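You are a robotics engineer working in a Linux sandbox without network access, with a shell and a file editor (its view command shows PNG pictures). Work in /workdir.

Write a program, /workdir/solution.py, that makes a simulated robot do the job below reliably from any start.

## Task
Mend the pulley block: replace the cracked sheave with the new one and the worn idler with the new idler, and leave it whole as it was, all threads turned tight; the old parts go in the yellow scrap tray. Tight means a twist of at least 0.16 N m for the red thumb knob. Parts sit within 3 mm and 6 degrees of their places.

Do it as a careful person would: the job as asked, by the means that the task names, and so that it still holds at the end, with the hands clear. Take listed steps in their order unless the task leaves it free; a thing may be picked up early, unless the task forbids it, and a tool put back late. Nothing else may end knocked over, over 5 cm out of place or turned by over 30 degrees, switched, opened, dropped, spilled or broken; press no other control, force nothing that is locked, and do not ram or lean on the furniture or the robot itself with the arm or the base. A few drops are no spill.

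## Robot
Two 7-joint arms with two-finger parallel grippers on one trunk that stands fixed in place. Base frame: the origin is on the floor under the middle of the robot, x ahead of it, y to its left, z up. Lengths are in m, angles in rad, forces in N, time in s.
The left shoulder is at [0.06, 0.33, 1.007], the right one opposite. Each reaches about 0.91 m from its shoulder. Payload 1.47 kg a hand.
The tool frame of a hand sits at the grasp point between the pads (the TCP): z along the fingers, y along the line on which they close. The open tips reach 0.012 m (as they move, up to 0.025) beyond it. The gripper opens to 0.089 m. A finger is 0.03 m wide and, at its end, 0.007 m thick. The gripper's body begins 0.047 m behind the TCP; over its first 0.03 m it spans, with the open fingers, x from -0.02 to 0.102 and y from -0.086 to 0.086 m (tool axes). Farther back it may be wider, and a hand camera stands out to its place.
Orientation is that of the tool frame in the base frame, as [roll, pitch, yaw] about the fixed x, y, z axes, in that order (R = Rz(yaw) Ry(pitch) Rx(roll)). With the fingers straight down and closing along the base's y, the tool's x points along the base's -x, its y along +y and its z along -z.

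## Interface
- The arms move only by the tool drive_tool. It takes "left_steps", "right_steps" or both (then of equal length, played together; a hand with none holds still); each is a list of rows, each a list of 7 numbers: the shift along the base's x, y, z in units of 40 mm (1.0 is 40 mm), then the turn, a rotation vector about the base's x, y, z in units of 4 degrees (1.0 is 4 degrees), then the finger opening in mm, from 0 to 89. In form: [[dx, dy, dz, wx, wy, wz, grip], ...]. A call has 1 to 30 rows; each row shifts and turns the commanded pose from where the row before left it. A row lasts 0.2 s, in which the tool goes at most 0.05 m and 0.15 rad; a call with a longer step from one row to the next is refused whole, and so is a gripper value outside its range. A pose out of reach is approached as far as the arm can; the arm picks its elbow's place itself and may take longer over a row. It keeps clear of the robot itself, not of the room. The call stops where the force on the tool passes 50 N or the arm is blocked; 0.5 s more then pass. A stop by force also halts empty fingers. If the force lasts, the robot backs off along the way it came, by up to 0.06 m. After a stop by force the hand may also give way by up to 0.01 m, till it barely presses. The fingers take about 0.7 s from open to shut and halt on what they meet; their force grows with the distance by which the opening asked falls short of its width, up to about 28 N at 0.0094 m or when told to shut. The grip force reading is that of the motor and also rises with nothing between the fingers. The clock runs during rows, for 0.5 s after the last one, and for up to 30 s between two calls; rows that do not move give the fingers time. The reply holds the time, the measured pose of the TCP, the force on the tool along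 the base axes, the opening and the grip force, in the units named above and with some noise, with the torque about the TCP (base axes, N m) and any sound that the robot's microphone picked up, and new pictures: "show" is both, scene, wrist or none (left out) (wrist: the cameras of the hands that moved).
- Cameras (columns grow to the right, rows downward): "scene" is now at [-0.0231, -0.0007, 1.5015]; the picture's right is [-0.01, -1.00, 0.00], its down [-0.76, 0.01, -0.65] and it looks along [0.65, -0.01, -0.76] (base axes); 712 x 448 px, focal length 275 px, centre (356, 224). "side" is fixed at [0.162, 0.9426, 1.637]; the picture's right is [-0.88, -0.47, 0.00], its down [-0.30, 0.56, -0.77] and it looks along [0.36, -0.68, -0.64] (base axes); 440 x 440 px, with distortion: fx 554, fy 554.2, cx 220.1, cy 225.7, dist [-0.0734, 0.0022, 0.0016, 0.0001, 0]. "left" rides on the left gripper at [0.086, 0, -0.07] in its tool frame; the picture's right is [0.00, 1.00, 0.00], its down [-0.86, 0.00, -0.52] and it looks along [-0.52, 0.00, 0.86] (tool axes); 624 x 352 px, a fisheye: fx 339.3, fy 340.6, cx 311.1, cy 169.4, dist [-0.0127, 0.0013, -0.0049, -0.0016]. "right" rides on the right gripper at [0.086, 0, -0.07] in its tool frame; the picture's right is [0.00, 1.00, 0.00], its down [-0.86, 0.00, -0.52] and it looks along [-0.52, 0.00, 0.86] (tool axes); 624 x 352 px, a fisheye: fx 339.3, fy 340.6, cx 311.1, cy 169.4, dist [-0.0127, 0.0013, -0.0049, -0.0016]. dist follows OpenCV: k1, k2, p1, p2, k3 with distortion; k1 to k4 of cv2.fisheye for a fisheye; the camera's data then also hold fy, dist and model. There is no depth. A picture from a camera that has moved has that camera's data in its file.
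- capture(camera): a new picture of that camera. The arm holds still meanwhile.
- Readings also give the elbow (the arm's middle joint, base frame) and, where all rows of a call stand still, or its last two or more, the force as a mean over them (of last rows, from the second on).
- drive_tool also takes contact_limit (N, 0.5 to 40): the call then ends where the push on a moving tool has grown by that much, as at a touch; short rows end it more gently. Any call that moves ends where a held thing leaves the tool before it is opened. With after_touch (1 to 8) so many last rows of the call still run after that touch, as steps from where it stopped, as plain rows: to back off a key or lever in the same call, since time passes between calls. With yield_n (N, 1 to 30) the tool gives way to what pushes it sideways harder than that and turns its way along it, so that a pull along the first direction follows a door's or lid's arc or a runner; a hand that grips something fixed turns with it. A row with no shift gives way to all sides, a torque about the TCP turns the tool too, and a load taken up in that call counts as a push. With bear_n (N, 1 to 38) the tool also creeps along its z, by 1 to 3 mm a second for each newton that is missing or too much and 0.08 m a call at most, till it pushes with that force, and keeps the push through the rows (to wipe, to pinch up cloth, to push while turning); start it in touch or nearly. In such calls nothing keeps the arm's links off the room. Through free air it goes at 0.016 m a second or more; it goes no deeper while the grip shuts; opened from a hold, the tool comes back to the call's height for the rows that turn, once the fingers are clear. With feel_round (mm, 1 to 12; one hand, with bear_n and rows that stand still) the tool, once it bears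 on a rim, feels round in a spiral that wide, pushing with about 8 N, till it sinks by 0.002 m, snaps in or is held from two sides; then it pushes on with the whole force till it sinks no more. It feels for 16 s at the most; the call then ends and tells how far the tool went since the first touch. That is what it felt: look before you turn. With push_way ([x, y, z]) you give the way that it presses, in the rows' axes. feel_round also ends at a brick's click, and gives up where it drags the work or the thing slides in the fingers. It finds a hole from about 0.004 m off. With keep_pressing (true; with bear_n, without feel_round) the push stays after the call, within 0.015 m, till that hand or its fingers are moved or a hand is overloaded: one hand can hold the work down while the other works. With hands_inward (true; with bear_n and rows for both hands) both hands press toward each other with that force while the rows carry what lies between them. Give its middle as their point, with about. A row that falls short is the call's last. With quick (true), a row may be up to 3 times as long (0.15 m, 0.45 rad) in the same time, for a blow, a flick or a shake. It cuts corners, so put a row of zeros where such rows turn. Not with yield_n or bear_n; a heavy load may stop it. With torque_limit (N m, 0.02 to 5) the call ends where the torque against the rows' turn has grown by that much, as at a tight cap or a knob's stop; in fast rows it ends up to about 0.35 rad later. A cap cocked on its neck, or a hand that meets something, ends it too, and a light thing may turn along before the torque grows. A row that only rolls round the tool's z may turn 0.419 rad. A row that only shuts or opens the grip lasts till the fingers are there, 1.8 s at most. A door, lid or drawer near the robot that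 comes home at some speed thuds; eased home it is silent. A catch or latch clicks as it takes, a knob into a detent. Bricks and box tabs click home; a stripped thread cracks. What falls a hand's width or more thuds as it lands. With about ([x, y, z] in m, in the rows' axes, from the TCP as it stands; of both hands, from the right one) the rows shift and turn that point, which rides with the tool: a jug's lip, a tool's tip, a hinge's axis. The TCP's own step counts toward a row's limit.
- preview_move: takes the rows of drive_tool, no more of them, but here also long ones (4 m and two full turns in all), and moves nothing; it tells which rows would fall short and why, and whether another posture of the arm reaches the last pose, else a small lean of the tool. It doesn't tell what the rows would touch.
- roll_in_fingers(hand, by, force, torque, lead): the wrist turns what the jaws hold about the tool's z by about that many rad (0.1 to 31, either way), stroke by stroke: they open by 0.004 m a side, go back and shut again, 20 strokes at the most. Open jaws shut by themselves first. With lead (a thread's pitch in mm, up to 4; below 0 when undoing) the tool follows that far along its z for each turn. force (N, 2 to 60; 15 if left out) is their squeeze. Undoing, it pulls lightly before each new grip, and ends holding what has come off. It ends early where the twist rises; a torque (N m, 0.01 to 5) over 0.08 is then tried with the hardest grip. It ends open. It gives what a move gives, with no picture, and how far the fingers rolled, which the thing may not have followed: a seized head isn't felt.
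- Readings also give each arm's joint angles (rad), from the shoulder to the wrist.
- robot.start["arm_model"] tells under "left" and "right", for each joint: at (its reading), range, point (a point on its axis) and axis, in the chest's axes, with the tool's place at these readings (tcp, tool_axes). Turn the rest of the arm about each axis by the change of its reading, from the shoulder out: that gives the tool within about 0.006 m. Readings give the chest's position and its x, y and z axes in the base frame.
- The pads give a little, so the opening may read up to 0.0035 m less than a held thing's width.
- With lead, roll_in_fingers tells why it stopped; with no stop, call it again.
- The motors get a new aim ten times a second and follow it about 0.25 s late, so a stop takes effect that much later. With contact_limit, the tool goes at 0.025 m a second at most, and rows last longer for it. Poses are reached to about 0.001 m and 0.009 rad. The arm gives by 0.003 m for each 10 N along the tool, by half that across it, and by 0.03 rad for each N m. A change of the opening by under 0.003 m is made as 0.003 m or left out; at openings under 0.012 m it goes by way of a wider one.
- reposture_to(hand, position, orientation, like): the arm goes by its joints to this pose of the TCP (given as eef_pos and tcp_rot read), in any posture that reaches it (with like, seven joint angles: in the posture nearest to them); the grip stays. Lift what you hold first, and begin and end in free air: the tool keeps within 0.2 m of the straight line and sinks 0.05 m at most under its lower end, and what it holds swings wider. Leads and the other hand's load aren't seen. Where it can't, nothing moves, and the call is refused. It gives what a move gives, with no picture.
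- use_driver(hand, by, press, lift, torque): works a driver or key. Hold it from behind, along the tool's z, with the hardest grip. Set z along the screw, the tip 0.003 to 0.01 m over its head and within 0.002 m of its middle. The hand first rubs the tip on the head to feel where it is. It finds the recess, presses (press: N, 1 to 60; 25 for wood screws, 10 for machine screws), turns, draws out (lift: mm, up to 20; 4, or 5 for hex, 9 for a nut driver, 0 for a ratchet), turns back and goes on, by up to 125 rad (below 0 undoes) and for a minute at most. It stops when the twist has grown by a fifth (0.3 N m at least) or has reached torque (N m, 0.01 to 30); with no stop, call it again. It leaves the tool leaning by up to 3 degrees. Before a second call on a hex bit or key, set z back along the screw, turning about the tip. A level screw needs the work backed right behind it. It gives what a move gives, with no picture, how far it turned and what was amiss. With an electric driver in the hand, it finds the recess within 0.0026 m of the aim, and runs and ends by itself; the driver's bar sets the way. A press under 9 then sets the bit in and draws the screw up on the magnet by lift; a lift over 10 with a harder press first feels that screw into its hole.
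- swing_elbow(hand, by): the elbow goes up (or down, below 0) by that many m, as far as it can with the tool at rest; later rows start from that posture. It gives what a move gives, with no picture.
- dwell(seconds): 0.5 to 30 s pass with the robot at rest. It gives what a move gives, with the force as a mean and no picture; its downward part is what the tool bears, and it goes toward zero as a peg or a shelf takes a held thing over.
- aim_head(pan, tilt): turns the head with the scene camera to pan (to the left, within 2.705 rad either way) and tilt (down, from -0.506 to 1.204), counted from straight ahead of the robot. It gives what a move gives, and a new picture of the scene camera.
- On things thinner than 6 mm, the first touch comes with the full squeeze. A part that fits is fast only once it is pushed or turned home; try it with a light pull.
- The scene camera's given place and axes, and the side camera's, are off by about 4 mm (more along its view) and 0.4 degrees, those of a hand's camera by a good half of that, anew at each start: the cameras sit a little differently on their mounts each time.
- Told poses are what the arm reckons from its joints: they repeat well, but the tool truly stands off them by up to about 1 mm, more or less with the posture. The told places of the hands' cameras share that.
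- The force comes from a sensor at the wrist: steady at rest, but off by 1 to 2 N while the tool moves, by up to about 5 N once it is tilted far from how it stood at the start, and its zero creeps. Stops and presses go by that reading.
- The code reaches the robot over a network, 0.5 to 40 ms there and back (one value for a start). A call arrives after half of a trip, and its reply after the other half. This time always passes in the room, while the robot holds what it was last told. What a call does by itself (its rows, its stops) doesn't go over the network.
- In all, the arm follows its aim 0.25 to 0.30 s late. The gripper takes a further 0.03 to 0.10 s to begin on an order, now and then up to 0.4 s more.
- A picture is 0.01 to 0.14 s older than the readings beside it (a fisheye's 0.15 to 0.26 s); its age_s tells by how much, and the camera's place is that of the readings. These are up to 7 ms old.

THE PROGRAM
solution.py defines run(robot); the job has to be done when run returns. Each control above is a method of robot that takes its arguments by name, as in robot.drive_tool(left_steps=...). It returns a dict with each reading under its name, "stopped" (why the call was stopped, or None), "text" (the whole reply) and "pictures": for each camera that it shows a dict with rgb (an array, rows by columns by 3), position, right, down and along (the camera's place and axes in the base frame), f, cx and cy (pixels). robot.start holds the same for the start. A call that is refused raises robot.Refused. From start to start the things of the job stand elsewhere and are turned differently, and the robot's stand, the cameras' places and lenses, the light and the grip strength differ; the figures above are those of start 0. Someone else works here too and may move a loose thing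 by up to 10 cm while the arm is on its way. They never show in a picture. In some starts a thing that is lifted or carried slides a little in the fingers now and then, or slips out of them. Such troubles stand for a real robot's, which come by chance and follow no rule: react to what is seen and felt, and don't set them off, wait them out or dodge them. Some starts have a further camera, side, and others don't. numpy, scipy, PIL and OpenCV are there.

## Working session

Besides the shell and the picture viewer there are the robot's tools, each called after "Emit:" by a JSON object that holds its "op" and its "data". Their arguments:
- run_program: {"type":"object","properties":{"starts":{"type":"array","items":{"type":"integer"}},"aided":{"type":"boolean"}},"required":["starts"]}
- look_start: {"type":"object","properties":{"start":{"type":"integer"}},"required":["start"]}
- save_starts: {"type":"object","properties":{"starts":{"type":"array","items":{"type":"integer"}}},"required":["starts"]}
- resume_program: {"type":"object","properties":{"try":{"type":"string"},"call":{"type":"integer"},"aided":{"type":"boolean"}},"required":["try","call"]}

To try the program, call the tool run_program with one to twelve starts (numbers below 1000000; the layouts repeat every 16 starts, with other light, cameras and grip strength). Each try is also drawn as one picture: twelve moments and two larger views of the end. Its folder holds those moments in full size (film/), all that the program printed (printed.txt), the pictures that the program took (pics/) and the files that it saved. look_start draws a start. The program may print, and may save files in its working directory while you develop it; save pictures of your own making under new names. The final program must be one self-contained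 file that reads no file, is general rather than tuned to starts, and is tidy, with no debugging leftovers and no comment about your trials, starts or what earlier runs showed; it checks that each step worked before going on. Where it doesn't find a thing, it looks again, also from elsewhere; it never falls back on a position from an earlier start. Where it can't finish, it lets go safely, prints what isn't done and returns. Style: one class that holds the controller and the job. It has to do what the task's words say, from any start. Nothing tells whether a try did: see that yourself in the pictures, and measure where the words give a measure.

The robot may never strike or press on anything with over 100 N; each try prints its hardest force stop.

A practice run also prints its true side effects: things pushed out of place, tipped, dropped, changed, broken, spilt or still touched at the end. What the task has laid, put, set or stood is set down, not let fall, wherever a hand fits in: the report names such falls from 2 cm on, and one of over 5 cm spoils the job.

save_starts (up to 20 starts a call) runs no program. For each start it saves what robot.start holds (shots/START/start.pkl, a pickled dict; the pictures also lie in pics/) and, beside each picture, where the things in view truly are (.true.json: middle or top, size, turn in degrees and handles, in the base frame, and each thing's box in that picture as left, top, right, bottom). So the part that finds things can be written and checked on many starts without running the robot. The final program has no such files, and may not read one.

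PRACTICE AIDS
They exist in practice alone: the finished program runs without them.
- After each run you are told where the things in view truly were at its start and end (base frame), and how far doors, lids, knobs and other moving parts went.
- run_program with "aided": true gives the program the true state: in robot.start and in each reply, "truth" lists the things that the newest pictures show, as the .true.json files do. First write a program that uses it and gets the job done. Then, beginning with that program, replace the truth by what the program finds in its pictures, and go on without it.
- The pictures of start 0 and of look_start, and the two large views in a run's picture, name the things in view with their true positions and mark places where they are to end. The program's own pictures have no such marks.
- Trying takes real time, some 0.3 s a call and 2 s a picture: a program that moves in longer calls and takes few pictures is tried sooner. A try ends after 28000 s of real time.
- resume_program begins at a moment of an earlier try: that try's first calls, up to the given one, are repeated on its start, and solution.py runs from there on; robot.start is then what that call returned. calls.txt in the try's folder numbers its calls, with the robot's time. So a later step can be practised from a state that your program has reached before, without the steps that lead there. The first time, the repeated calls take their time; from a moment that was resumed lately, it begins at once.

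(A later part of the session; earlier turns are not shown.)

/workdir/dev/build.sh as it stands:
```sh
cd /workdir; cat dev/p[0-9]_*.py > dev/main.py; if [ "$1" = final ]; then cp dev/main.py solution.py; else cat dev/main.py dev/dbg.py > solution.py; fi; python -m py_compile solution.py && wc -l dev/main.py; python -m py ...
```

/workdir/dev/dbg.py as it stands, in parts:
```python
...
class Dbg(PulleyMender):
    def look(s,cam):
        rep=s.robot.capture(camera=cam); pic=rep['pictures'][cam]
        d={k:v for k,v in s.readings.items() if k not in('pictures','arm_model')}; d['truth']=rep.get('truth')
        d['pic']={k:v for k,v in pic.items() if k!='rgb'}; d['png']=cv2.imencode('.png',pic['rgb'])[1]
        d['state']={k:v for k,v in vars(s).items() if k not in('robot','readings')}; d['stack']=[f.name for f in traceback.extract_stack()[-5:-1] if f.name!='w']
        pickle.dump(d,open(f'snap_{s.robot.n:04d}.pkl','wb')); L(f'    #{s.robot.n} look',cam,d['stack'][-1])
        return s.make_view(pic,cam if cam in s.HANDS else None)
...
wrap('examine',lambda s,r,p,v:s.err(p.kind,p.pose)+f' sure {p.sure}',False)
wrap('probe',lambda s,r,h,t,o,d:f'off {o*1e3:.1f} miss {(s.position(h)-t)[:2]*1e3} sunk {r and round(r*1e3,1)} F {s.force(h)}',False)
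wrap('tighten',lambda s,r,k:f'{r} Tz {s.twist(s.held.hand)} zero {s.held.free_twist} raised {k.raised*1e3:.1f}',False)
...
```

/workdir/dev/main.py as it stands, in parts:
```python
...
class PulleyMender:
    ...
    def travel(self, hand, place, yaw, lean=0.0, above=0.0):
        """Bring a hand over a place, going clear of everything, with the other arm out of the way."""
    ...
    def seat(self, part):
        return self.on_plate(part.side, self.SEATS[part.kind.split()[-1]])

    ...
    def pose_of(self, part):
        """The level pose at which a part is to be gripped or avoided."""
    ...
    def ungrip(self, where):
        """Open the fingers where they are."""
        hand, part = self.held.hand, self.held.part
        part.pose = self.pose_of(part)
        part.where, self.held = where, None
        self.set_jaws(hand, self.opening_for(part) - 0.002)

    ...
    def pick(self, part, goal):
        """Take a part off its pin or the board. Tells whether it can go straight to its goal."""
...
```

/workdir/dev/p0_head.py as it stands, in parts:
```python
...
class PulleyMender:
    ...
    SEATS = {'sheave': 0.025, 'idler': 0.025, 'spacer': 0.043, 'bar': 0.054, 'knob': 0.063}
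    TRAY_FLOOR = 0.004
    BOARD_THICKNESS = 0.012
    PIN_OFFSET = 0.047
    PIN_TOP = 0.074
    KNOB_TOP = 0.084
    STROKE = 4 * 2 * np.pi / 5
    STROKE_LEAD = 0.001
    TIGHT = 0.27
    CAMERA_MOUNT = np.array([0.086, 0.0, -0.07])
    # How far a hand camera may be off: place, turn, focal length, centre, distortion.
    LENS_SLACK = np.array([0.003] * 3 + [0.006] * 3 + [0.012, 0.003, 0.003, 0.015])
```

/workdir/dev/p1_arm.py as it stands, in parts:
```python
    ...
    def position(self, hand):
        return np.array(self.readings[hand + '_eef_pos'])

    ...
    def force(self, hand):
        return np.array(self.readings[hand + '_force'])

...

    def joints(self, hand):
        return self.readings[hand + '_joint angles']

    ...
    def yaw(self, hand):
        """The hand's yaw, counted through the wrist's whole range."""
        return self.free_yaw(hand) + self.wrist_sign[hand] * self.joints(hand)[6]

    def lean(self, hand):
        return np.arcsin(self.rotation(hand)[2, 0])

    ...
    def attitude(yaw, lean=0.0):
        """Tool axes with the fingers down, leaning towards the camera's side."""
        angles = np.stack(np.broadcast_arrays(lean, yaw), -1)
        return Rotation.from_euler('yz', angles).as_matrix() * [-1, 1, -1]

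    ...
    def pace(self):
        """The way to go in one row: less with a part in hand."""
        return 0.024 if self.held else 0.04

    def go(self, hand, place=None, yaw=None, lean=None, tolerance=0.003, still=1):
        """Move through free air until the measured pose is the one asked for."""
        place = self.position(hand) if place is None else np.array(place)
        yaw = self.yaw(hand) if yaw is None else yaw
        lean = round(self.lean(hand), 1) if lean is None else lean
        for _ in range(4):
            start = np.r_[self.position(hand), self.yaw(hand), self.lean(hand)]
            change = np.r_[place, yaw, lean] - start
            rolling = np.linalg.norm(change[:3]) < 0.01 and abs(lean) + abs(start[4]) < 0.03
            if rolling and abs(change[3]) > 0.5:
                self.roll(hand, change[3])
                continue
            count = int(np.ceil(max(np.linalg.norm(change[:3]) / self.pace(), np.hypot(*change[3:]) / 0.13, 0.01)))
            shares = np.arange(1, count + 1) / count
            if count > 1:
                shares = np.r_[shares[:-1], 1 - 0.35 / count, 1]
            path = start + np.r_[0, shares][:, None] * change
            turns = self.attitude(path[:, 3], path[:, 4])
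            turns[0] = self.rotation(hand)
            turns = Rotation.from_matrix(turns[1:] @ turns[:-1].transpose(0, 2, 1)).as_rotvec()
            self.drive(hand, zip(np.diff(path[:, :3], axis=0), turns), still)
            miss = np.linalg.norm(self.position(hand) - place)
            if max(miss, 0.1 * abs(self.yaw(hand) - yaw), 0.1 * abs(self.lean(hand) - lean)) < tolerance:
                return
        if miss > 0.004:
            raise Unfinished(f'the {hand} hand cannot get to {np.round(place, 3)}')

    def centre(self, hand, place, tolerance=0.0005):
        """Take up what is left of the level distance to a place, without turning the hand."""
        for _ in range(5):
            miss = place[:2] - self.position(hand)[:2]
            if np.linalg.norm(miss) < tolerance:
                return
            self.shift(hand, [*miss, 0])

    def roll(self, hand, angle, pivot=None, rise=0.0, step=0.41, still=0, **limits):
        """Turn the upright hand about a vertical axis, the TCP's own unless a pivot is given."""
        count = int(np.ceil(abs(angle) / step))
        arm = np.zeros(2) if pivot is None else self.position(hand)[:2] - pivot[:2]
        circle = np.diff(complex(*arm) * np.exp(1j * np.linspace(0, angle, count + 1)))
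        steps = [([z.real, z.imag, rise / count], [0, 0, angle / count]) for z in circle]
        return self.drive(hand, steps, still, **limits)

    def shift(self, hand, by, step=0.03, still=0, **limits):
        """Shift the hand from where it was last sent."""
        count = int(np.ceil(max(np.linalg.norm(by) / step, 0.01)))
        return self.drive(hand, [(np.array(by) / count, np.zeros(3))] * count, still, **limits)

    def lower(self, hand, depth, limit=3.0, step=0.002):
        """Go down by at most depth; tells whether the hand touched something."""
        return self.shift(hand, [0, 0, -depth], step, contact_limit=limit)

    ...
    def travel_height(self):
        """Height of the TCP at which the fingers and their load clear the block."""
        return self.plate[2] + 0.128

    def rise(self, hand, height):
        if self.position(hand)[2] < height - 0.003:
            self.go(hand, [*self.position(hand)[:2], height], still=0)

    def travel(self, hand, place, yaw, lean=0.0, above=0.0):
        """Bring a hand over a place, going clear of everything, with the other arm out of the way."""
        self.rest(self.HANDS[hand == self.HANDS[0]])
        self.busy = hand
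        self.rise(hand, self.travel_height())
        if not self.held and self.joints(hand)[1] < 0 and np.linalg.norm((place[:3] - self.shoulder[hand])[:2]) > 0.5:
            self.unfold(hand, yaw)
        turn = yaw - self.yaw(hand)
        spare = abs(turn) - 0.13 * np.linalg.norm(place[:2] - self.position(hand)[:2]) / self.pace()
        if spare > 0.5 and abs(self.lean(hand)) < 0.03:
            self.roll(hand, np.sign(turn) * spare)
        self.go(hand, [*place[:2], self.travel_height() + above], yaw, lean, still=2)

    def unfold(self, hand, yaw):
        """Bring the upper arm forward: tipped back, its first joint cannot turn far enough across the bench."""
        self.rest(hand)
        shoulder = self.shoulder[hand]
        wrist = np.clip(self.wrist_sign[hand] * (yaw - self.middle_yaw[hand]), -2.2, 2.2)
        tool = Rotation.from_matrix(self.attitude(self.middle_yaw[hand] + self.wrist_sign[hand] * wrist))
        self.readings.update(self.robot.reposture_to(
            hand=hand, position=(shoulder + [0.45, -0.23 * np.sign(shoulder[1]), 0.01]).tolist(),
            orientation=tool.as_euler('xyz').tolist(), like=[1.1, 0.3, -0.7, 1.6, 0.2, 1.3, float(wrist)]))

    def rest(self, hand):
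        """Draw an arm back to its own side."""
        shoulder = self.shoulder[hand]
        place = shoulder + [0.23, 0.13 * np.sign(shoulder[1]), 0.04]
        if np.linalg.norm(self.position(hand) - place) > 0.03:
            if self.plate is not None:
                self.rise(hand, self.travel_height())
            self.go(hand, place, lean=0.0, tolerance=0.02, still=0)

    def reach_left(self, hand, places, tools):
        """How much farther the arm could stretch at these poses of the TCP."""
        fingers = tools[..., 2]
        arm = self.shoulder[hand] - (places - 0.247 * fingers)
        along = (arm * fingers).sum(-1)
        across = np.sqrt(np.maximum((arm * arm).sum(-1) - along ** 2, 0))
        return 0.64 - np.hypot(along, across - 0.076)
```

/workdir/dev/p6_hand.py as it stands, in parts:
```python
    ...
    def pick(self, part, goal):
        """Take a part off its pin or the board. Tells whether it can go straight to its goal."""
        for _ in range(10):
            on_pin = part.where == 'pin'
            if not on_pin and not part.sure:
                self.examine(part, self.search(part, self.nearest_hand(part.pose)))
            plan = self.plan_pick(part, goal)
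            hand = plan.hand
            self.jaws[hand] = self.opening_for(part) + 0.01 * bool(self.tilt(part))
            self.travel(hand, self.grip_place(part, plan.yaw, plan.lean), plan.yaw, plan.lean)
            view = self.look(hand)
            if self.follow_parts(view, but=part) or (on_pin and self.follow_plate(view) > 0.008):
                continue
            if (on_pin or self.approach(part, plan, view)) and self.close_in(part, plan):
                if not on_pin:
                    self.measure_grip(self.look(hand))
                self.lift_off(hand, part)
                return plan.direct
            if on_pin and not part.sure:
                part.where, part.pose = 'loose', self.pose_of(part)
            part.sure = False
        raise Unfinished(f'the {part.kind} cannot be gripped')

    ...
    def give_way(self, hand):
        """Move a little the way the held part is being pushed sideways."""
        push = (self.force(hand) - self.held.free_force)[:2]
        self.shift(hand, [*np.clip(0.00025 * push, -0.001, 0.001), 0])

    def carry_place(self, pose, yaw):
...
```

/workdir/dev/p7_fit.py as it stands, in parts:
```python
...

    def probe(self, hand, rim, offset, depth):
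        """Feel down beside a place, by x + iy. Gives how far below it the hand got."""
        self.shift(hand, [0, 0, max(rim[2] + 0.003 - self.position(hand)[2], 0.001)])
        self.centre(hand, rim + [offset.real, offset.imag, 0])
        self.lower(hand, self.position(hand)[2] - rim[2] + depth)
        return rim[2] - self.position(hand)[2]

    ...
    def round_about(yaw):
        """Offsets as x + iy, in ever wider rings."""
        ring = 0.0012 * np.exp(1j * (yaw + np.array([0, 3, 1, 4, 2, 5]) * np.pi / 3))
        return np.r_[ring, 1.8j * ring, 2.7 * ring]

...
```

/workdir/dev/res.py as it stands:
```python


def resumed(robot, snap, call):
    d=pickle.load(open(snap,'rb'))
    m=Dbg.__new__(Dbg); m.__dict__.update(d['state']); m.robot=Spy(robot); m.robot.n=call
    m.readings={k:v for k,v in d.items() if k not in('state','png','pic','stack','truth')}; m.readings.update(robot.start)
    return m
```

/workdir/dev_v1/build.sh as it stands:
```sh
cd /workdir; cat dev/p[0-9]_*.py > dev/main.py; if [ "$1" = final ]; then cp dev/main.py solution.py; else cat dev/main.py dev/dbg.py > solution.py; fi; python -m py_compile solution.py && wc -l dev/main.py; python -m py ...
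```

```bash
cd /workdir
cat dev/p2_vision.py dev/p3_find.py
```

```text
    # ------------------------------------------------------------------ cameras

    def make_view(self, picture, hand=None):
        """A picture with its camera and its colour gradients."""
        rgb = picture['rgb'].astype(np.float32)
        u, _, vt = np.linalg.svd([picture['right'], picture['down'], picture['along']])
        view = SimpleNamespace(
            hand=hand, rgb=rgb, place=np.array(picture['position']), axes=u @ vt,
            focal=np.array([picture['f'], picture.get('fy', picture['f'])]),
            centre=np.array([picture['cx'], picture['cy']]), dist=picture.get('dist'))
        if hand:
            view.tcp, view.tool = self.position(hand), self.rotation(hand)
            view.opening = self.width(hand)
            view.place = view.tcp + view.tool @ self.CAMERA_MOUNT
        level = rgb * (200 / max(np.percentile(rgb, 90), 1))
        view.slopes = []
        for blur in (0.6, 1.5):
            smooth = cv2.GaussianBlur(level, (0, 0), blur)
            view.slopes.append([cv2.Scharr(smooth, -1, i, 1 - i) / 32 for i in (1, 0)])
        return view

    def project(self, view, points, lens=None):
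        """Pixels of points of the base frame."""
        q = (points - view.place) @ view.axes.T
        if not view.hand:
            return q[..., :2] / np.maximum(q[..., 2:], 1e-3) * view.focal + view.centre
        lens = self.lens[view.hand] if lens is None else lens
        q = (q - lens[:3]) @ Rotation.from_rotvec(lens[3:6]).as_matrix()
        across = np.maximum(np.hypot(q[..., 0], q[..., 1]), 1e-9)
        angle = np.minimum(np.arctan2(across, q[..., 2]), 1.4)
        k1, k2, k3, k4 = view.dist[:4]
        radius = angle * np.polyval([k4, k3, k2, k1 + lens[9], 1], angle * angle)
        scale = (radius / across)[..., None] * view.focal * (1 + lens[6])
        return q[..., :2] * scale + view.centre + 1000 * lens[7:9]

    def in_sight(self, view, points, pixels):
        """Which points are inside the picture and not behind a finger."""
        rows, columns = view.rgb.shape[:2]
        seen = ((pixels > 3) & (pixels < (columns - 4, rows - 4))).all(-1)
        if view.hand:
            ray = (points - view.tcp) @ view.tool - self.CAMERA_MOUNT
            tip = self.finger_reach(view.opening) + 0.003
            for face in (0.017, 0.0, -0.017):
                share = (face - self.CAMERA_MOUNT[0]) / np.minimum(ray[..., 0], -1e-6)
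                side = np.abs(share * ray[..., 1]) - view.opening / 2
                above_tip = tip - self.CAMERA_MOUNT[2] - share * ray[..., 2]
                seen &= ~((share < 1) & (above_tip > 0) & (side > -0.002) & (side < 0.011 + 0.5 * above_tip))
        return seen

    @staticmethod
    def sample(image, pixels):
        return cv2.remap(image, pixels.astype(np.float32), None, cv2.INTER_CUBIC,
                         borderMode=cv2.BORDER_REPLICATE)

    # ------------------------------------------------------------------ outlines

    def outline(self, kind):
        """Edge points of a thing: x, y, normal x, normal y, top z, foot z, and 1 if darker inside."""
        def ring(radius, top, foot=None, dark=0, y=0.0, count=24):
            turn = np.arange(count) * 2 * np.pi / count
            return [[radius * c, y + radius * s, c, s, top, top if foot is None else foot, dark]
                    for c, s in zip(np.cos(turn), np.sin(turn))]

        def frame(top, foot, dark, pitch, inset=0.0):
            return [row for sign in (1, -1) for row in (
                [[sign * (a - inset), y, sign, 0, top, foot, dark] for y in np.arange(0.007 - b, b - 0.005, pitch)]
                + [[x, sign * (b - inset), 0, sign, top, foot, dark] for x in np.arange(0.007 - a, a - 0.005, pitch)])]

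        a, b, height, _ = self.KINDS[kind]
        if kind == 'board':
            rows = frame(height, 0.0, -1, 0.02)
        elif kind in ('plate', 'block'):
            rows = frame(height - 0.0006, 0.0035, 1, 0.004, inset=0.00035)
            if kind == 'block':
                for side in (1, -1):
                    rows += ring(0.0044, self.KNOB_TOP - 0.0006, dark=1, y=side * self.PIN_OFFSET)
        elif kind == 'tray':
            rows = frame(height, height, 0, 0.008)
        elif kind == 'bar':
            rows = frame(height, height, 0, 0.008)
            rows += ring(0.0048, height, y=self.PIN_OFFSET) + ring(0.0048, height, y=-self.PIN_OFFSET)
        elif kind == 'knob':
            turn = np.arange(40) * 2 * np.pi / 40
            rim = (0.0158 + 0.0014 * np.cos(5 * turn)) * np.exp(1j * turn)
            normal = -1j * (np.roll(rim, -1) - np.roll(rim, 1))
            rows = [[p.real, p.imag, n.real, n.imag, height - 0.001, 0.010, 0] for p, n in zip(rim, normal / abs(normal))]
            rows += ring(0.0044, height - 0.0006, dark=1)
        elif kind == 'spacer':
            rows = ring(a, height - 0.0005, 0.0005, count=36) + ring(0.0058, height)
        else:
            rows = ring(a, height - 0.001, 0.001, count=48) + ring(0.013, height, count=36)
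        return np.array(rows)

    def edges(self, view, kind, poses, lens=None):
        """For each pose: the outline's own points, their pixels, their outward normals, and which show."""
        rows = self.outline(kind)
        turn = Rotation.from_euler('xyz', poses[:, 3:]).as_matrix()
        eye = ((view.place - poses[:, :3])[:, None] @ turn)[..., :2]
        facing = ((eye - rows[:, :2]) * rows[:, 2:4]).sum(-1) > 0
        local = np.dstack([np.broadcast_to(rows[:, :2], (*facing.shape, 2)), np.where(facing, rows[:, 5], rows[:, 4])])
        back = turn.transpose(0, 2, 1)
        points = local @ back + poses[:, None, :3]
        pixels = self.project(view, points, lens)
        along = self.project(view, points + 1e-4 * np.c_[-rows[:, 3], rows[:, 2]] @ back[:, :2], lens) - pixels
        normals = np.stack([-along[..., 1], along[..., 0]], -1)
        normals /= np.maximum(np.linalg.norm(normals, axis=-1, keepdims=True), 1e-12)
        return local, pixels, normals, self.in_sight(view, points, pixels), rows[:, 6]

    def slopes(self, view, pixels, normals, dark, coarse):
        """Squared colour change across the outline (0 if it runs the wrong way) and in all."""
        gx, gy = (self.sample(image, pixels) for image in view.slopes[coarse])
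        across = gx * normals[..., :1] + gy * normals[..., 1:]
        return (across ** 2).sum(-1) * (across.sum(-1) * dark >= 0), (gx ** 2 + gy ** 2).sum(-1)

    def agreement(self, view, kind, poses):
        """How well the picture's edges follow the outline at each pose, 1 at best."""
        scores = []
        for batch in np.array_split(poses, 1 + len(poses) // 2000):
            _, pixels, normals, seen, dark = self.edges(view, kind, batch)
            across, total = self.slopes(view, pixels, normals, dark, coarse=True)
            score = np.maximum(4 * across - 3 * total, 0) / (total + 20)
            scores.append((score * seen).sum(1) / np.maximum(seen.sum(1), 0.55 * seen.shape[1]))
        return np.concatenate(scores)

    def scan(self, views, kind, pose, span, step, turns=(0.0,), rises=(0.0,), tilts=(0.0,)):
        """The best pose on a grid round the given one; rises follow the first view's ray, tilts keep the top in place."""
        shifts = np.arange(-span, span + step / 2, step)
        changes = np.array(list(product(shifts, shifts, rises, tilts, tilts, turns)))
        poses = pose + changes
        up = np.array([0, 0, self.KINDS[kind][2]])
        sight = pose[:3] + up - views[0].place
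        poses[:, :2] += changes[:, 2:3] * sight[:2] / sight[2]
        poses[:, :3] += Rotation.from_euler('xyz', pose[3:]).apply(up) - Rotation.from_euler('xyz', poses[:, 3:]).apply(up)
        return poses[np.argmax(sum(self.agreement(view, kind, poses) for view in views))]

    def adjust(self, views, kind, pose, slack, reaches=(3.0, 1.5), calibrate=False):
        """Draw a pose (and, if asked, the camera) onto the edges; slack is how far each value may stray."""
        hand = views[0].hand
        lens = self.lens.get(hand, np.zeros(10))
        state = np.r_[pose, lens]
        prior = np.r_[pose, np.zeros(10)]
        slack = np.r_[slack, self.LENS_SLACK * calibrate]
        free = slack > 0
        for reach in reaches:
            matches = [self.nearest_edges(view, kind, state[:6], state[6:], reach) for view in views]

            def misfit(values):
                state[free] = values
                turn = Rotation.from_euler('xyz', state[3:6]).as_matrix()
                gaps = np.concatenate([
                    ((self.project(view, local @ turn.T + state[:3], state[6:]) - pixels) * normals).sum(1)
                    for view, (local, pixels, normals) in zip(views, matches)])
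                softened = np.sign(gaps) * np.sqrt(np.log1p((gaps * 4 / reach) ** 2))
                return np.r_[softened, (state - prior)[free] / slack[free]]

            state[free] = least_squares(misfit, state[free], x_scale=slack[free], max_nfev=25).x
        if calibrate:
            self.lens[hand] = state[6:]
        return state[:6]

    def nearest_edges(self, view, kind, pose, lens, reach):
        """The outline's points that have an edge within reach pixels, with the pixels of those edges."""
        local, pixels, normals, seen, dark = self.edges(view, kind, pose[None], lens)
        local, pixels, normals, seen = local[0], pixels[0], normals[0], seen[0]
        offsets = np.arange(-reach - 0.5, reach + 0.6, 0.25)
        line = pixels[:, None] + offsets[:, None] * normals[:, None]
        across, total = self.slopes(view, line, normals[:, None], dark[:, None], coarse=False)
        across = cv2.GaussianBlur(across, (0, 1), 1.0)
        best = across.argmax(1)
        index = np.arange(len(best))
        peak = across[index, best]
        keep = seen & (best > 0) & (best < len(offsets) - 1) & (peak > 16) & (peak > 0.7 * total[index, best])
        before, after = (across[index, np.clip(best + i, 0, len(offsets) - 1)] for i in (-1, 1))
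        shift = offsets[best] + 0.125 * (after - before) / np.maximum(2 * peak - before - after, 1e-6)
        return local[keep], (pixels + shift[:, None] * normals)[keep], normals[keep]

    # ------------------------------------------------------------------ finding things

    def colour_mask(self, rgb, colour):
        middle, spread, least = self.COLOURS[colour]
        hue, saturation, value = cv2.split(cv2.cvtColor(np.clip(rgb, 0, 255), cv2.COLOR_RGB2HSV))
        return (abs(self.wrap(hue - middle, 360)) < spread) & (saturation > least) & (value > 20)

    def candidates(self, view, kind, centre, radius, count=5):
        """Likely poses within a radius at the height of centre, by edges and colour in a top view."""
        a, b, height, colour = self.KINDS[kind]
        cell = 0.001 if view.hand else 0.0025
        half = int(1.5 * np.hypot(a, b) / cell)
        steps = cell * np.arange(-int(radius / cell) - half, int(radius / cell) + half + 1)
        x, y = np.meshgrid(steps, steps, indexing='ij')
        points = centre[:3] + np.dstack([x, y, np.full_like(x, height)])
        pixels = self.project(view, points)
        seen = self.in_sight(view, points, pixels)
        flat = self.sample(view.rgb, pixels)
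        smooth = cv2.GaussianBlur(flat * (200 / max(np.percentile(view.rgb, 90), 1)), (0, 0), 0.8)
        slope = np.gradient(smooth, axis=0) + 1j * np.gradient(smooth, axis=1)
        field = seen * (slope ** 2).sum(-1) / ((abs(slope) ** 2).sum(-1) + 60)
        rows = self.outline(kind)
        best, best_turn = np.zeros(x.shape), np.zeros(x.shape)
        if view.hand or not colour:
            for turn in np.arange(0, self.PERIODS.get(kind, 1e-6), 0.002 / b):
                rim, normal = ((rows[:, i] + 1j * rows[:, i + 1]) * np.exp(1j * turn) for i in (0, 2))
                stencil = np.zeros((2 * half + 1,) * 2, complex)
                np.add.at(stencil, tuple(np.round(part / cell).astype(int) + half for part in (rim.real, rim.imag)),
                          normal ** 2 / len(rows))
                score = cv2.filter2D(field.real, -1, stencil.real) + cv2.filter2D(field.imag, -1, stencil.imag)
                best_turn[score > best] = turn
                best = np.maximum(best, score)
        if colour:
            distance = cell * np.hypot(*np.mgrid[-half:half + 1, -half:half + 1]) / a
            inside, outside = distance < 1, (distance > 1.5) & (distance < 2.1)
            mask = (self.colour_mask(flat, colour) & seen).astype(float)
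            contrast = cv2.filter2D(mask, -1, inside / inside.sum() - outside / outside.sum())
            best = np.where(contrast > 0.08, best + 0.5 * contrast, 0)
        best[np.hypot(x, y) > radius] = 0
        found = []
        while len(found) < count and best.max() > 0.06:
            at = np.unravel_index(best.argmax(), best.shape)
            found.append(np.r_[centre[:3] + [x[at], y[at], 0], 0, 0, best_turn[at]])
            best[np.hypot(x - x[at], y - y[at]) < 1.5 * a] = 0
        return found

    def pinpoint(self, view, kind, guess, span=0.003, swing=0.0):
        """The exact pose of a thing at the height and tilt of a guess, and how well it agrees with the picture."""
        turning = kind in self.PERIODS
        step = 0.0012 / self.KINDS[kind][1]
        turns = step * np.arange(-int(swing / step), int(swing / step) + 1) if turning else (0.0,)
        pose = self.scan([view], kind, guess, span, 0.001, turns)
        pose = self.adjust([view], kind, pose, [0.003, 0.003, 0, 0, 0, 0.1 * turning])
        return pose, self.agreement(view, kind, pose[None])[0]

    def free_fit(self, views, kind, pose):
        """The pose of a thing that may lie higher, lower or tilted, and how well it agrees with the pictures."""
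        a, b = self.KINDS[kind][:2]
        pose = self.scan(views, kind, pose, 0.003, 0.001, rises=np.arange(-0.016, 0.05, 0.002))
        tilts = np.arange(-4, 5) * 0.0035 / max(b, 0.024)
        pose = self.scan(views, kind, pose, 0.003, 0.0015, rises=np.arange(-2, 3) * 0.004, tilts=tilts)
        pose = self.adjust(views, kind, pose, [0.005, 0.005, 0.005, 0.003 / a, 0.003 / b, 0.1 * (kind in self.PERIODS)])
        return pose, np.mean([self.agreement(view, kind, pose[None])[0] for view in views])

    def top_of(self, kind, pose, points=((0, 0),)):
        """Points of a thing's upper face in the base frame."""
        local = np.c_[points, np.full(len(points), self.KINDS[kind][2])]
        return pose[:3] + Rotation.from_euler('xyz', pose[3:]).apply(local)

    def has_its_colour(self, view, kind, pose):
        """Whether the picture has the right colour there; an old wheel must not have that of a new one."""
        a, _, _, colour = self.KINDS[kind]
        turn = np.arange(24) * np.pi / 12
        points = self.top_of(kind, pose, 0.78 * a * np.c_[np.cos(turn), np.sin(turn)])
        rgb = self.sample(view.rgb, self.project(view, points)[None])
        if colour:
            return self.colour_mask(rgb, colour).mean() > 0.25
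        return (self.colour_mask(rgb, 'blue') | self.colour_mask(rgb, 'green')).mean() < 0.5

    def find_block(self, view):
        """The plate's pose from a pair of red knobs, whose known spacing also gives their height."""
        middle = np.mean(list(self.shoulder.values()), axis=0)
        spots = self.candidates(view, 'knob', middle + [0.5, 0, -0.18], 0.55, count=14)
        best, best_score = None, 0.25
        for one, other in combinations(spots, 2):
            line = (one - other)[:2]
            scale = 2 * self.PIN_OFFSET / np.linalg.norm(line)
            if not 0.7 < scale < 1.4:
                continue
            ray = (one + other)[:3] / 2 + [0, 0, self.KINDS['knob'][2]] - view.place
            yaw = self.wrap(np.arctan2(-line[0], line[1]), np.pi)
            poses = np.array([
                [*(view.place + scale * depth * ray + [dx, dy, 0.005 - self.KNOB_TOP]), 0, 0, yaw + turn]
                for depth, dx, dy, turn in product(np.arange(0.92, 1.09, 0.02), (-0.005, 0, 0.005),
                                                   (-0.003, 0, 0.003), np.arange(-0.08, 0.09, 0.04))])
            scores = self.agreement(view, 'plate', poses)
            if scores.max() > best_score:
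                best, best_score = poses[scores.argmax()], scores.max()
        return best if best is None else self.adjust([view], 'plate', best, [0.02, 0.02, 0.03, 0, 0, 0.1])

    def find_board(self, view, plate):
        """The pose of the board under the plate."""
        pose = self.scan([view], 'board', plate, 0.08, 0.008, (-0.06, -0.03, 0, 0.03, 0.06), (-0.02, 0, 0.02))
        return self.adjust([view], 'board', pose, [0.03, 0.03, 0.03, 0, 0, 0.1], (5.0, 3.0, 1.5))
```

```bash
cd /workdir; for f in runs/013_start{0,1,15,2,5}/log.txt; do awk '/tor=0.12/{s=""; match($0,/Tz [-0-9.]+ W[0-9.]+/); s=substr($0,RSTART+3,RLENGTH-3) " |"; next} /w-3 g0/{match($0,/Tz [-0-9.]+ W[0-9.]+/); s=s " " substr($0,RSTART+3,RLENGTH-3)} /> tighten/{print s}' $f; done; grep -h 'tor=0.12' runs/013_start2/log.txt | cut -c1-230 | tail -9; grep -i -h -E 'crack|sound|click|thud' runs/013_start*/log.txt | cut -c1-60,120-260 | head
```

```text
-0.15 W32.8 | 0.22 W32.8 0.22 W32.8 0.29 W32.8
-0.2 W32.8 | 0.27 W32.8 0.31 W32.8
-0.1 W32.8 | 0.22 W32.8 0.24 W32.8 0.29 W32.8
-0.17 W32.8 | 0.23 W32.8 0.26 W32.8 0.3 W32.8
-0.2 W32.5 | 0.24 W32.5 0.26 W32.5 0.28 W32.5
-0.2 W32.9 | 0.25 W32.9 0.27 W32.9 0.29 W32.9
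-0.05 W32.4 | 0.23 W32.4 0.25 W32.4 0.22 W32.4 0.54 W32.4
-0.15 W32.8 | 0.25 W32.8 0.28 W32.8 0.29 W32.8
-0.12 W32.4 | 0.18 W32.4 0.2 W32.4 0.27 W32.4
-0.17 W32.8 | 0.24 W32.8 0.27 W32.8 0.32 W32.8
    #869 t1050 l n13 d[-0.7  0.2 -1. ] w-288 g0 tor=0.12 -> [617.3  16.7 864.7] F [ 0.7 -1.2 -0.4] Tz 0.01 W32.8 J [ 0.3  0.7  0.2 -2.6] 
    #874 t1059 l n13 d[ 0.1  0.9 -1. ] w-288 g0 tor=0.12 -> [616.7  17.  863.8] F [-1.5  1.4 -0.4] Tz -0.05 W32.4 J [ 0.7  0.7 -0.2 -0.1] stopped in row 8 (left hand): the torque grew by the amount asked; the commanded pose is now
    #913 t1114 r n13 d[ 1.1 -0.1 -1. ] w-288 g0 tor=0.12 -> [618.  -79.  869.5] F [-8.  -4.9  3.7] Tz 0.04 W32.8 J [ 1.   0.7 -0.8  2.5] 
    #919 t1126 r n13 d[ 1.2 -0.2 -1. ] w-288 g0 tor=0.12 -> [618.1 -78.9 868.5] F [-4.3 -5.2  2. ] Tz 0.02 W32.8 J [ 1.   0.7 -0.7  2.5] 
    #924 t1136 r n13 d[ 1.1  0.3 -1. ] w-288 g0 tor=0.12 -> [618.4 -78.7 868.3] F [-8.1 -5.2  3.8] Tz 0.01 W32.8 J [ 1.   0.7 -0.7  2.5] 
    #930 t1147 r n13 d[ 0.6  0.2 -1. ] w-288 g0 tor=0.12 -> [618.6 -78.7 866.8] F [-4.4 -4.9  1.3] Tz 0.03 W32.8 J [ 1.   0.7 -0.7  2.5] 
    #938 t1159 r n13 d[ 1.1  0.3 -1. ] w-288 g0 tor=0.12 -> [618.5 -78.7 865.9] F [-4.6 -4.4  2.7] Tz 0.05 W32.8 J [ 0.9  0.7 -0.7  2.5] 
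    #944 t1170 r n13 d[ 0.9  0.2 -1. ] w-288 g0 tor=0.12 -> [618.3 -79.  865.2] F [-4.6 -4.5  3.4] Tz 0.04 W32.8 J [ 0.9  0.7 -0.7  2.5] 
    #950 t1180 r n13 d[ 0.8 -0.2 -1. ] w-288 g0 tor=0.12 -> [619.5 -78.4 864.4] F [1.3 0.2 0.1] Tz -0.15 W32.8 J [ 0.6  0.6 -0.2  0. ] stopped in row 8 (right hand): the torque grew by the amount asked; the commanded pose is now t
```

```bash
cd /workdir; for f in runs/01[123]_start*/log.txt; do echo "$f: $(grep -c '^  recover' $f)"; done | tr '\n' ' '; echo; for f in runs/01[123]_start*/log.txt; do grep -B3 -A8 '^  recover' $f | grep -E 'recover|examine|locate|^    #.*W[0-9]\.' | head -4 | cut -c1-150 | sed "s|^|${f:5:11} |"; done
```

```text
runs/011_start1/log.txt: 1 runs/011_start15/log.txt: 3 runs/011_start3/log.txt: 0 runs/011_start6/log.txt: 0 runs/012_start1/log.txt: 1 runs/012_start15/log.txt: 0 runs/012_start3/log.txt: 0 runs/012_start6/log.txt: 1 runs/013_start0/log.txt: 1 runs/013_start1/log.txt: 0 runs/013_start15/log.txt: 1 runs/013_start2/log.txt: 0 runs/013_start4/log.txt: 0 runs/013_start5/log.txt: 0 
011_start1/     #195 t298 l n9 d[112.6 191.4   1. ] w-0 g0 -> [624.4 244.7 896.9] F [-0.1  0.5  0.3] Tz 0.01 W0.0 j7 2.17 stopped in row 6 (left hand): the held t
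011_start1/   recover bar t298
011_start1/   > locate bar at [600.2 199.7 772. ] rpy[0.  0.  0.7] ERR [-0.8 -1.3  0. ] tyaw 1.0 tilt 0 score 0.96
011_start15     #289 t406 r n1 d[0. 0. 0.] w0 g0 -> [418.7 -45.6 928.7] F [ 0.2  0.3 -0.2] Tz 0.01 W0.0 j7 -0.28 
011_start15   recover old idler t406
011_start15   > locate old idler at [423.6 -43.6 772.8] rpy[  0.    0.  -20.1] ERR [-85.4 215.4  -3.2] tyaw 22.0 tilt 0 score 0.89
011_start15     #303 t422 r n10 d[ 113.8 -246.7    0.3] w0 g0 -> [ 494.  -196.7  897.6] F [ 0.2 -0.2 -0.1] Tz 0.0 W0.0 j7 -2.22 heard: thud | stopped in row 5 (ri
012_start1/   recover old sheave tray t406
012_start1/   > locate knob at [633.  112.4 772.1] rpy[   0.     0.  2268.3] ERR [-0.   1.4  0.1] tyaw 144.0 tilt 0 score 0.86
012_start1/   > locate knob None
012_start6/     #381 t566 l n6 d[  0.    0.  100.4] w-0 g0 -> [601.6 -20.9 893.4] F [ 0.6 -0.4  0.2] Tz 0.0 W0.0 J [ 1.2  1.  -1.1  2.1] stopped in row 6 (left ha
012_start6/   recover spacer pin t566
012_start6/   > locate spacer at [607.1 -21.7 772.2] rpy[ 0.   0.  -0.1] ERR [-0.9 -0.7  0.2] tyaw -2.0 tilt 0 score 0.82
013_start0/     #183 t300 l n1 d[ 0.  0. 23.] w-0 g0 -> [620.3  71.1 900.1] F [-0.1 -0.5 -0.2] Tz 0.0 W0.0 J [ 1.2  0.9 -1.2  1.6] stopped in row 1 (left hand): t
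013_start0/   recover bar board t300
013_start15     #233 t357 r n11 d[ 0.  0. 53.] w0 g0 con=6.0 -> [519.1 -76.4 868.7] F [ 1.1 -0.7 -0.3] Tz -0.01 W7.7 J [ 1.1  0.3 -0.6 -0.7] stopped in row 10 (ri
013_start15   recover old idler tray t357
013_start15   > locate knob at [631.  -59.4 772.9] rpy[   0.     0.  2236.4] ERR [ 0.  -0.4  0.9] tyaw 112.0 tilt 0 score 0.91
013_start15   > locate spacer at [ 627.  -131.3  772.9] rpy[0.  0.  0.2] ERR [ 0.  -0.3  0.9] tyaw -7.0 tilt 0 score 0.89
```

```bash
cd /workdir; python3 - <<'E'
import re
def sub(f,a,b):
    s=open(f).read(); assert s.count(a)==1,(f,a,s.count(a)); open(f,'w').write(s.replace(a,b))
sub('dev/p0_head.py','TIGHT = 0.27','TIGHT = 0.25')
sub('dev/p1_arm.py','''            miss = place[:2] - self.position(hand)[:2]
            if np.linalg.norm(miss) < tolerance:
                return
''','''            miss = place[:2] - self.position(hand)[:2]
            if np.linalg.norm(miss) < tolerance or (self.held and self.side_push() @ miss < -2 * np.linalg.norm(miss)):
                return
''')
sub('dev/p1_arm.py','''    def joints(self, hand):''','''    def side_push(self):
        """The level force on the held part."""
        return (self.force(self.held.hand) - self.held.free_force)[:2]

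    def joints(self, hand):''')
sub('dev/p6_hand.py','''        push = (self.force(hand) - self.held.free_force)[:2]
        self.shift(hand, [*np.clip(0.00025 * push, -0.001, 0.001), 0])
''','''        self.shift(hand, [*np.clip(0.00025 * self.side_push(), -0.001, 0.001), 0])
''')
sub('dev/p1_arm.py','''        self.rest(self.HANDS[hand == self.HANDS[0]])
        self.busy = hand
        self.rise(hand, self.travel_height())
        if not self.held and self.joints(hand)[1] < 0 and np.linalg.norm((place[:3] - self.shoulder[hand])[:2]) > 0.5:
            self.unfold(hand, yaw)
        turn = yaw - self.yaw(hand)
        spare = abs(turn) - 0.13 * np.linalg.norm(place[:2] - self.position(hand)[:2]) / self.pace()
        if spare > 0.5 and abs(self.lean(hand)) < 0.03:
            self.roll(hand, np.sign(turn) * spare)
        self.go(hand, [*place[:2], self.travel_height() + above], yaw, lean, still=2)

    def unfold(self, hand, yaw):
        """Bring the upper arm forward: tipped back, its first joint cannot turn far enough across the bench."""
        self.rest(hand)
        shoulder = self.shoulder[hand]
        wrist = np.clip(self.wrist_sign[hand] * (yaw - self.middle_yaw[hand]), -2.2, 2.2)
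        tool = Rotation.from_matrix(self.attitude(self.middle_yaw[hand] + self.wrist_sign[hand] * wrist))
        self.readings.update(self.robot.reposture_to(
            hand=hand, position=(shoulder + [0.45, -0.23 * np.sign(shoulder[1]), 0.01]).tolist(),
            orientation=tool.as_euler('xyz').tolist(), like=[1.1, 0.3, -0.7, 1.6, 0.2, 1.3, float(wrist)]))

    def rest(self, hand):
        """Draw an arm back to its own side."""
        shoulder = self.shoulder[hand]
''','''        self.rest(self.HANDS[hand == self.HANDS[0]])
        self.rise(hand, self.travel_height())
        if not self.held and (hand != self.busy or abs(self.joints(hand)[0]) > 2.0):
            self.unfold(hand, yaw)
        turn = yaw - self.yaw(hand)
        spare = abs(turn) - 0.13 * np.linalg.norm(place[:2] - self.position(hand)[:2]) / self.pace()
        if spare > 0.5 and abs(self.lean(hand)) < 0.03:
            self.roll(hand, np.sign(turn) * spare)
        place = [*place[:2], self.travel_height() + above]
        try:
            self.go(hand, place, yaw, lean, still=2)
        except Unfinished:
            self.unfold(hand, yaw)
            self.go(hand, place, yaw, lean, still=2)

    def unfold(self, hand, yaw):
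        """Bring the upper arm forward: tipped back, its first joint cannot turn far enough across the bench."""
        shoulder = self.shoulder[hand]
        ready = shoulder + [0.45, -0.23 * np.sign(shoulder[1]), 0.01]
        if self.held:
            self.go(hand, ready * [1, 2, 1], tolerance=0.02)
        else:
            self.rest(hand)
        wrist = np.clip(self.wrist_sign[hand] * (yaw - self.middle_yaw[hand]), -2.2, 2.2)
        tool = Rotation.from_matrix(self.attitude(self.middle_yaw[hand] + self.wrist_sign[hand] * wrist))
        self.readings.update(self.robot.reposture_to(
            hand=hand, position=ready.tolist(), orientation=tool.as_euler('xyz').tolist(),
            like=[1.1, 0.3, -0.7, 1.6, 0.2, 1.3, float(wrist)]))
        self.busy = hand

    def rest(self, hand):
        """Draw an arm back to its own side."""
        if hand == self.busy:
            self.busy = None
        shoulder = self.shoulder[hand]
''')
sub('dev/p7_fit.py','''        for _ in range(4):
            rest = self.pose_of(part)[2] - self.seat(part)[2]
            if rest < 0.008 or not self.lower(hand, rest - 0.004, step=0.004):
                self.lower(hand, 0.01)
            if self.pose_of(part)[2] - self.seat(part)[2] < 0.003:
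                return True
            rim = np.r_[axis[:2], self.position(hand)[2]]
            offsets = self.round_about(yaw)[:18 if rim[2] > axis[2] - 0.003 else 9]
            if not any(self.probe(hand, rim, offset, 0.005) > 0.002 for offset in offsets):
                break
            axis[:2] = self.position(hand)[:2]
''','''        for _ in range(10):
            rest = self.pose_of(part)[2] - self.seat(part)[2]
            if rest < 0.008 or not self.lower(hand, rest - 0.004, 6.0, 0.004):
                self.lower(hand, 0.01, 5.0)
            sunk = rest - (self.pose_of(part)[2] - self.seat(part)[2])
            if rest - sunk < 0.003:
                return True
            rim = np.r_[axis[:2], self.position(hand)[2]]
            on_top = rim[2] > axis[2] - 0.003
            if on_top or sunk < 0.002:
                offsets = self.round_about(yaw)[:18 if on_top else 12]
                if not any(self.probe(hand, rim, offset, 0.005, 5.0) > 0.002 for offset in offsets):
                    break
                axis[:2] = self.position(hand)[:2]
''')
sub('dev/p7_fit.py','def probe(self, hand, rim, offset, depth):','def probe(self, hand, rim, offset, depth, limit=3.0):')
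sub('dev/p7_fit.py','self.lower(hand, self.position(hand)[2] - rim[2] + depth)','self.lower(hand, self.position(hand)[2] - rim[2] + depth, limit)')
sub('dev/dbg.py','lambda s,r,h,t,o,d:','lambda s,r,h,t,o,*d:')
E
grep -n 'busy' dev/p*.py; sh dev/build.sh; grep -n -E 'park knob|lift_off .* knob' runs/013_start2/log.txt | head -3; n=$(grep -n 'lift_off .* knob' runs/013_start2/log.txt | head -1 | cut -d: -f1); sed -n "$((n-3)),+16p" runs/013_start2/log.txt | cut -c1-150
```

```text
dev/p1_arm.py:15:        self.held = self.busy = None
dev/p1_arm.py:157:        if not self.held and (hand != self.busy or abs(self.joints(hand)[0]) > 2.0):
dev/p1_arm.py:183:        self.busy = hand
dev/p1_arm.py:187:        if hand == self.busy:
dev/p1_arm.py:188:            self.busy = None
dev/p4_plan.py:128:            costs += 4 * lean + 0.2 * (hand != self.busy) + np.linalg.norm(pose[:2] - self.shoulder[hand][:2])
dev/p8_job.py:61:        self.tell_wheels_apart(self.busy)
1377 dev/main.py
124:  lift_off left knob t155
127:  park knob t157
209:  lift_off right knob t268
    #101 t154 l n13 d[-0.1  0.   1. ] w288 g0 -> [619.1  17.6 871.9] F [ 0.   0.  -0.2] Tz 0.0 W32.4 J [ 1.2  1.1 -1.2  2.3] 
    #102 t155 l n3 d[0.  0.  3.5] w0 g0 -> [619.   17.5 875.8] F [ 0.1  0.2 -0.4] Tz -0.01 W32.4 J [ 1.2  1.1 -1.2  2.3] 
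  > holds_on_thread False
  lift_off left knob t155
    #103 t156 l n1 d[0.  0.  2.7] w0 g0 con=6.0 -> [619.2  18.6 877.7] F [ 0.   0.2 -0.2] Tz -0.01 W32.4 J [ 1.2  1.1 -1.2  2.3] 
    #104 t157 l n1 d[ 0.   0.  22.9] w-0 g0 -> [618.6  18.3 900. ] F [ 0.   0.2 -0.5] Tz -0.01 W32.4 J [ 1.2  1.  -1.2  2.3] 
  park knob t157
  > parking_spot [  7.  160.2] turn 0 yaw 310
    #105 t159 l n8 d[  7.5 112.1   0.6] w2 g0 -> [625.8 130.1 900.7] F [0.2 0.2 0. ] Tz -0.01 W32.4 J [ 1.2  0.9 -1.3  2.1] 
    #106 look left carry
  > measure_slide knob at [625.9 130.4 872.8] rpy[   0.     0.  2272.3] ERR [-0.1  0.4  0.8] tyaw 148.0 tilt 1 score 0.69 off [ 0.1  0.2 27.9]
    #107 t161 l n5 d[  0.3   0.3 -66.2] w-0 g0 -> [626.1 130.4 835.1] F [-0.1  0.4 -0.1] Tz -0.01 W32.4 J [ 1.2  1.  -1.2  2.1] 
    #108 t163 l n6 d[  0.   0. -26.] w0 g0 con=3.0 -> [626.8 130.8 809.1] F [0.1 0.3 0. ] Tz 0.0 W32.4 J [ 1.2  1.1 -1.2  2. ] 
    #109 t164 l n8 d[  0.   0. -16.] w0 g0 con=3.0 -> [626.9 130.7 801.2] F [0.2 0.2 0.3] Tz 0.0 W32.4 J [ 1.2  1.1 -1.2  2. ] stopped in row 6 (left 
  release loose t164
    #110 t165 l n1 d[0. 0. 0.] w0 g45 -> [626.9 130.8 801.1] F [0.1 0.3 0. ] Tz -0.01 W44.9 J [ 1.2  1.1 -1.2  2. ] 
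    #111 t167 l n4 d[ 0.   0.  99.5] w-0 g45 -> [626.4 131.  900.8] F [ 0.1  0.1 -0.2] Tz 0.0 W44.9 J [ 1.2  1.  -1.3  2.1] 
```

```bash
cd /workdir; cat > dev/e21.py <<'E'
def run(robot):
    m=resumed(robot,'/workdir/runs/013_start2/snap_0106.pkl',106)
    part=m.held.part
    rng=np.random.default_rng(1)
    for k in range(6):
        h=m.held.hand
        if k<3:
            m.go(h,[0.60,0.20,0.9])
            d=np.exp(1j*(rng.uniform(-1,1)+np.pi/2*(-1)**k))*0.6
            rows=[[d.real,d.imag,0,0,0,0,0.0 if i<1 else 40.0] for i in range(4)]
        else:
            m.travel(h,m.seat(part),m.yaw(h)); rows=[[0,0,0,0,0,0,40.0]]*2
        m.readings.update(m.robot.drive_tool(**{h+'_steps':rows}))
        m.ungrip('loose'); part.sure=False
        m.go(h,m.position(h)+[0,0,0.03],still=5)
        m.look(h); m.look('scene')
        ts=[t for t in m.robot.truth if t['name']=='red thumb knob']
        print(k,m.position(h)*1e3,[(t['centre'],t['foot_top_z'],t['tilt']) for t in ts])
        if any(t['tilt']>10 for t in ts): print(ts); break
        t=min(ts,key=lambda t:-t['centre'][1])
        if t['centre'][2]>0.83: break
        part.pose=np.r_[t['centre'][:2],t['foot_top_z'][0],0,0,0]
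        m.pick(part,'board')
E
cat dev/main.py dev/dbg.py dev/res.py dev/e21.py > solution.py
```

```text
(no output)
```

Emit:
{"op": "resume_program", "data": {"try": "013_start2", "call": 106, "aided": true}}

```text
start 2: the program ran to its end; ended at 247 s after 80 calls; force stops 0; side effects: none; picture: runs/015_start2/film.png
truly, at the start (base frame, m): new sheave middle [0.545, 0.147, 0.781], turned 99.0 degrees; new idler middle [0.564, 0.289, 0.781], turned -132.0 degrees; cable keeper middle [0.62, -0.03, 0.806], turned -90.0 degrees; cover bar middle [0.62, -0.03, 0.83], turned -90.0 degrees; red thumb knob middle [0.62, 0.017, 0.845], turned -90.0 degrees; red thumb knob middle [0.62, -0.077, 0.845], turned -90.0 degrees; cracked sheave middle [0.62, 0.017, 0.806], turned -90.0 degrees; worn idler middle [0.62, -0.077, 0.806], turned -90.0 degrees; scrap top [0.61, -0.29, 0.776], turned -90.0 degrees; yellow scrap tray middle [0.61, -0.29, 0.784], turned -90.0 degrees; pulley bracket middle [0.62, -0.03, 0.809], turned -90.0 degrees; pulley board middle [0.65, -0.03, 0.766], turned -90.0 degrees
truly, at the end (base frame, m): new sheave middle [0.545, 0.147, 0.781], turned 99.0 degrees; new idler middle [0.564, 0.289, 0.781], turned -132.0 degrees; cable keeper middle [0.62, -0.03, 0.806], turned -90.0 degrees; cover bar middle [0.62, -0.03, 0.83], turned -90.0 degrees; red thumb knob middle [0.62, 0.017, 0.853], turned 52.0 degrees; red thumb knob middle [0.62, -0.077, 0.845], turned -90.0 degrees; cracked sheave middle [0.62, 0.017, 0.806], turned -90.0 degrees; worn idler middle [0.62, -0.077, 0.806], turned -90.0 degrees; scrap top [0.61, -0.29, 0.776], turned -90.0 degrees; pulley bracket middle [0.62, -0.03, 0.809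], turned -90.0 degrees; pulley board middle [0.65, -0.03, 0.766], turned -90.0 degrees; pulley block leaflet middle [0.929, 0.113, 0.893], turned -89.0 degrees; yellow scrap tray middle [0.61, -0.29, 0.784], turned -90.0 degrees
truly, parts that move: check scale tare button slides from 0 (shut) to 2 (open) mm: -0 at the start, -0 to -0 on the way, -0 at the end
0 [597.9 295.8 930.3] [([0.598, 0.243, 0.782], [0.772, 0.793], 0), ([0.62, -0.077, 0.845], [0.835, 0.856], 0)]
1 [675.  140.4 930.2] [([0.628, 0.176, 0.782], [0.772, 0.793], 0), ([0.62, -0.077, 0.845], [0.835, 0.856], 0)]
2 [662.2 272.6 929.7] [([0.622, 0.228, 0.782], [0.772, 0.793], 0), ([0.62, -0.077, 0.845], [0.835, 0.856], 0)]
3 [619.2  17.1 929.9] [([0.62, 0.017, 0.853], [0.842, 0.863], 0), ([0.62, -0.077, 0.845], [0.835, 0.856], 0)]
```

```bash
cd /workdir; sh dev/build.sh
```

```text
1377 dev/main.py
```

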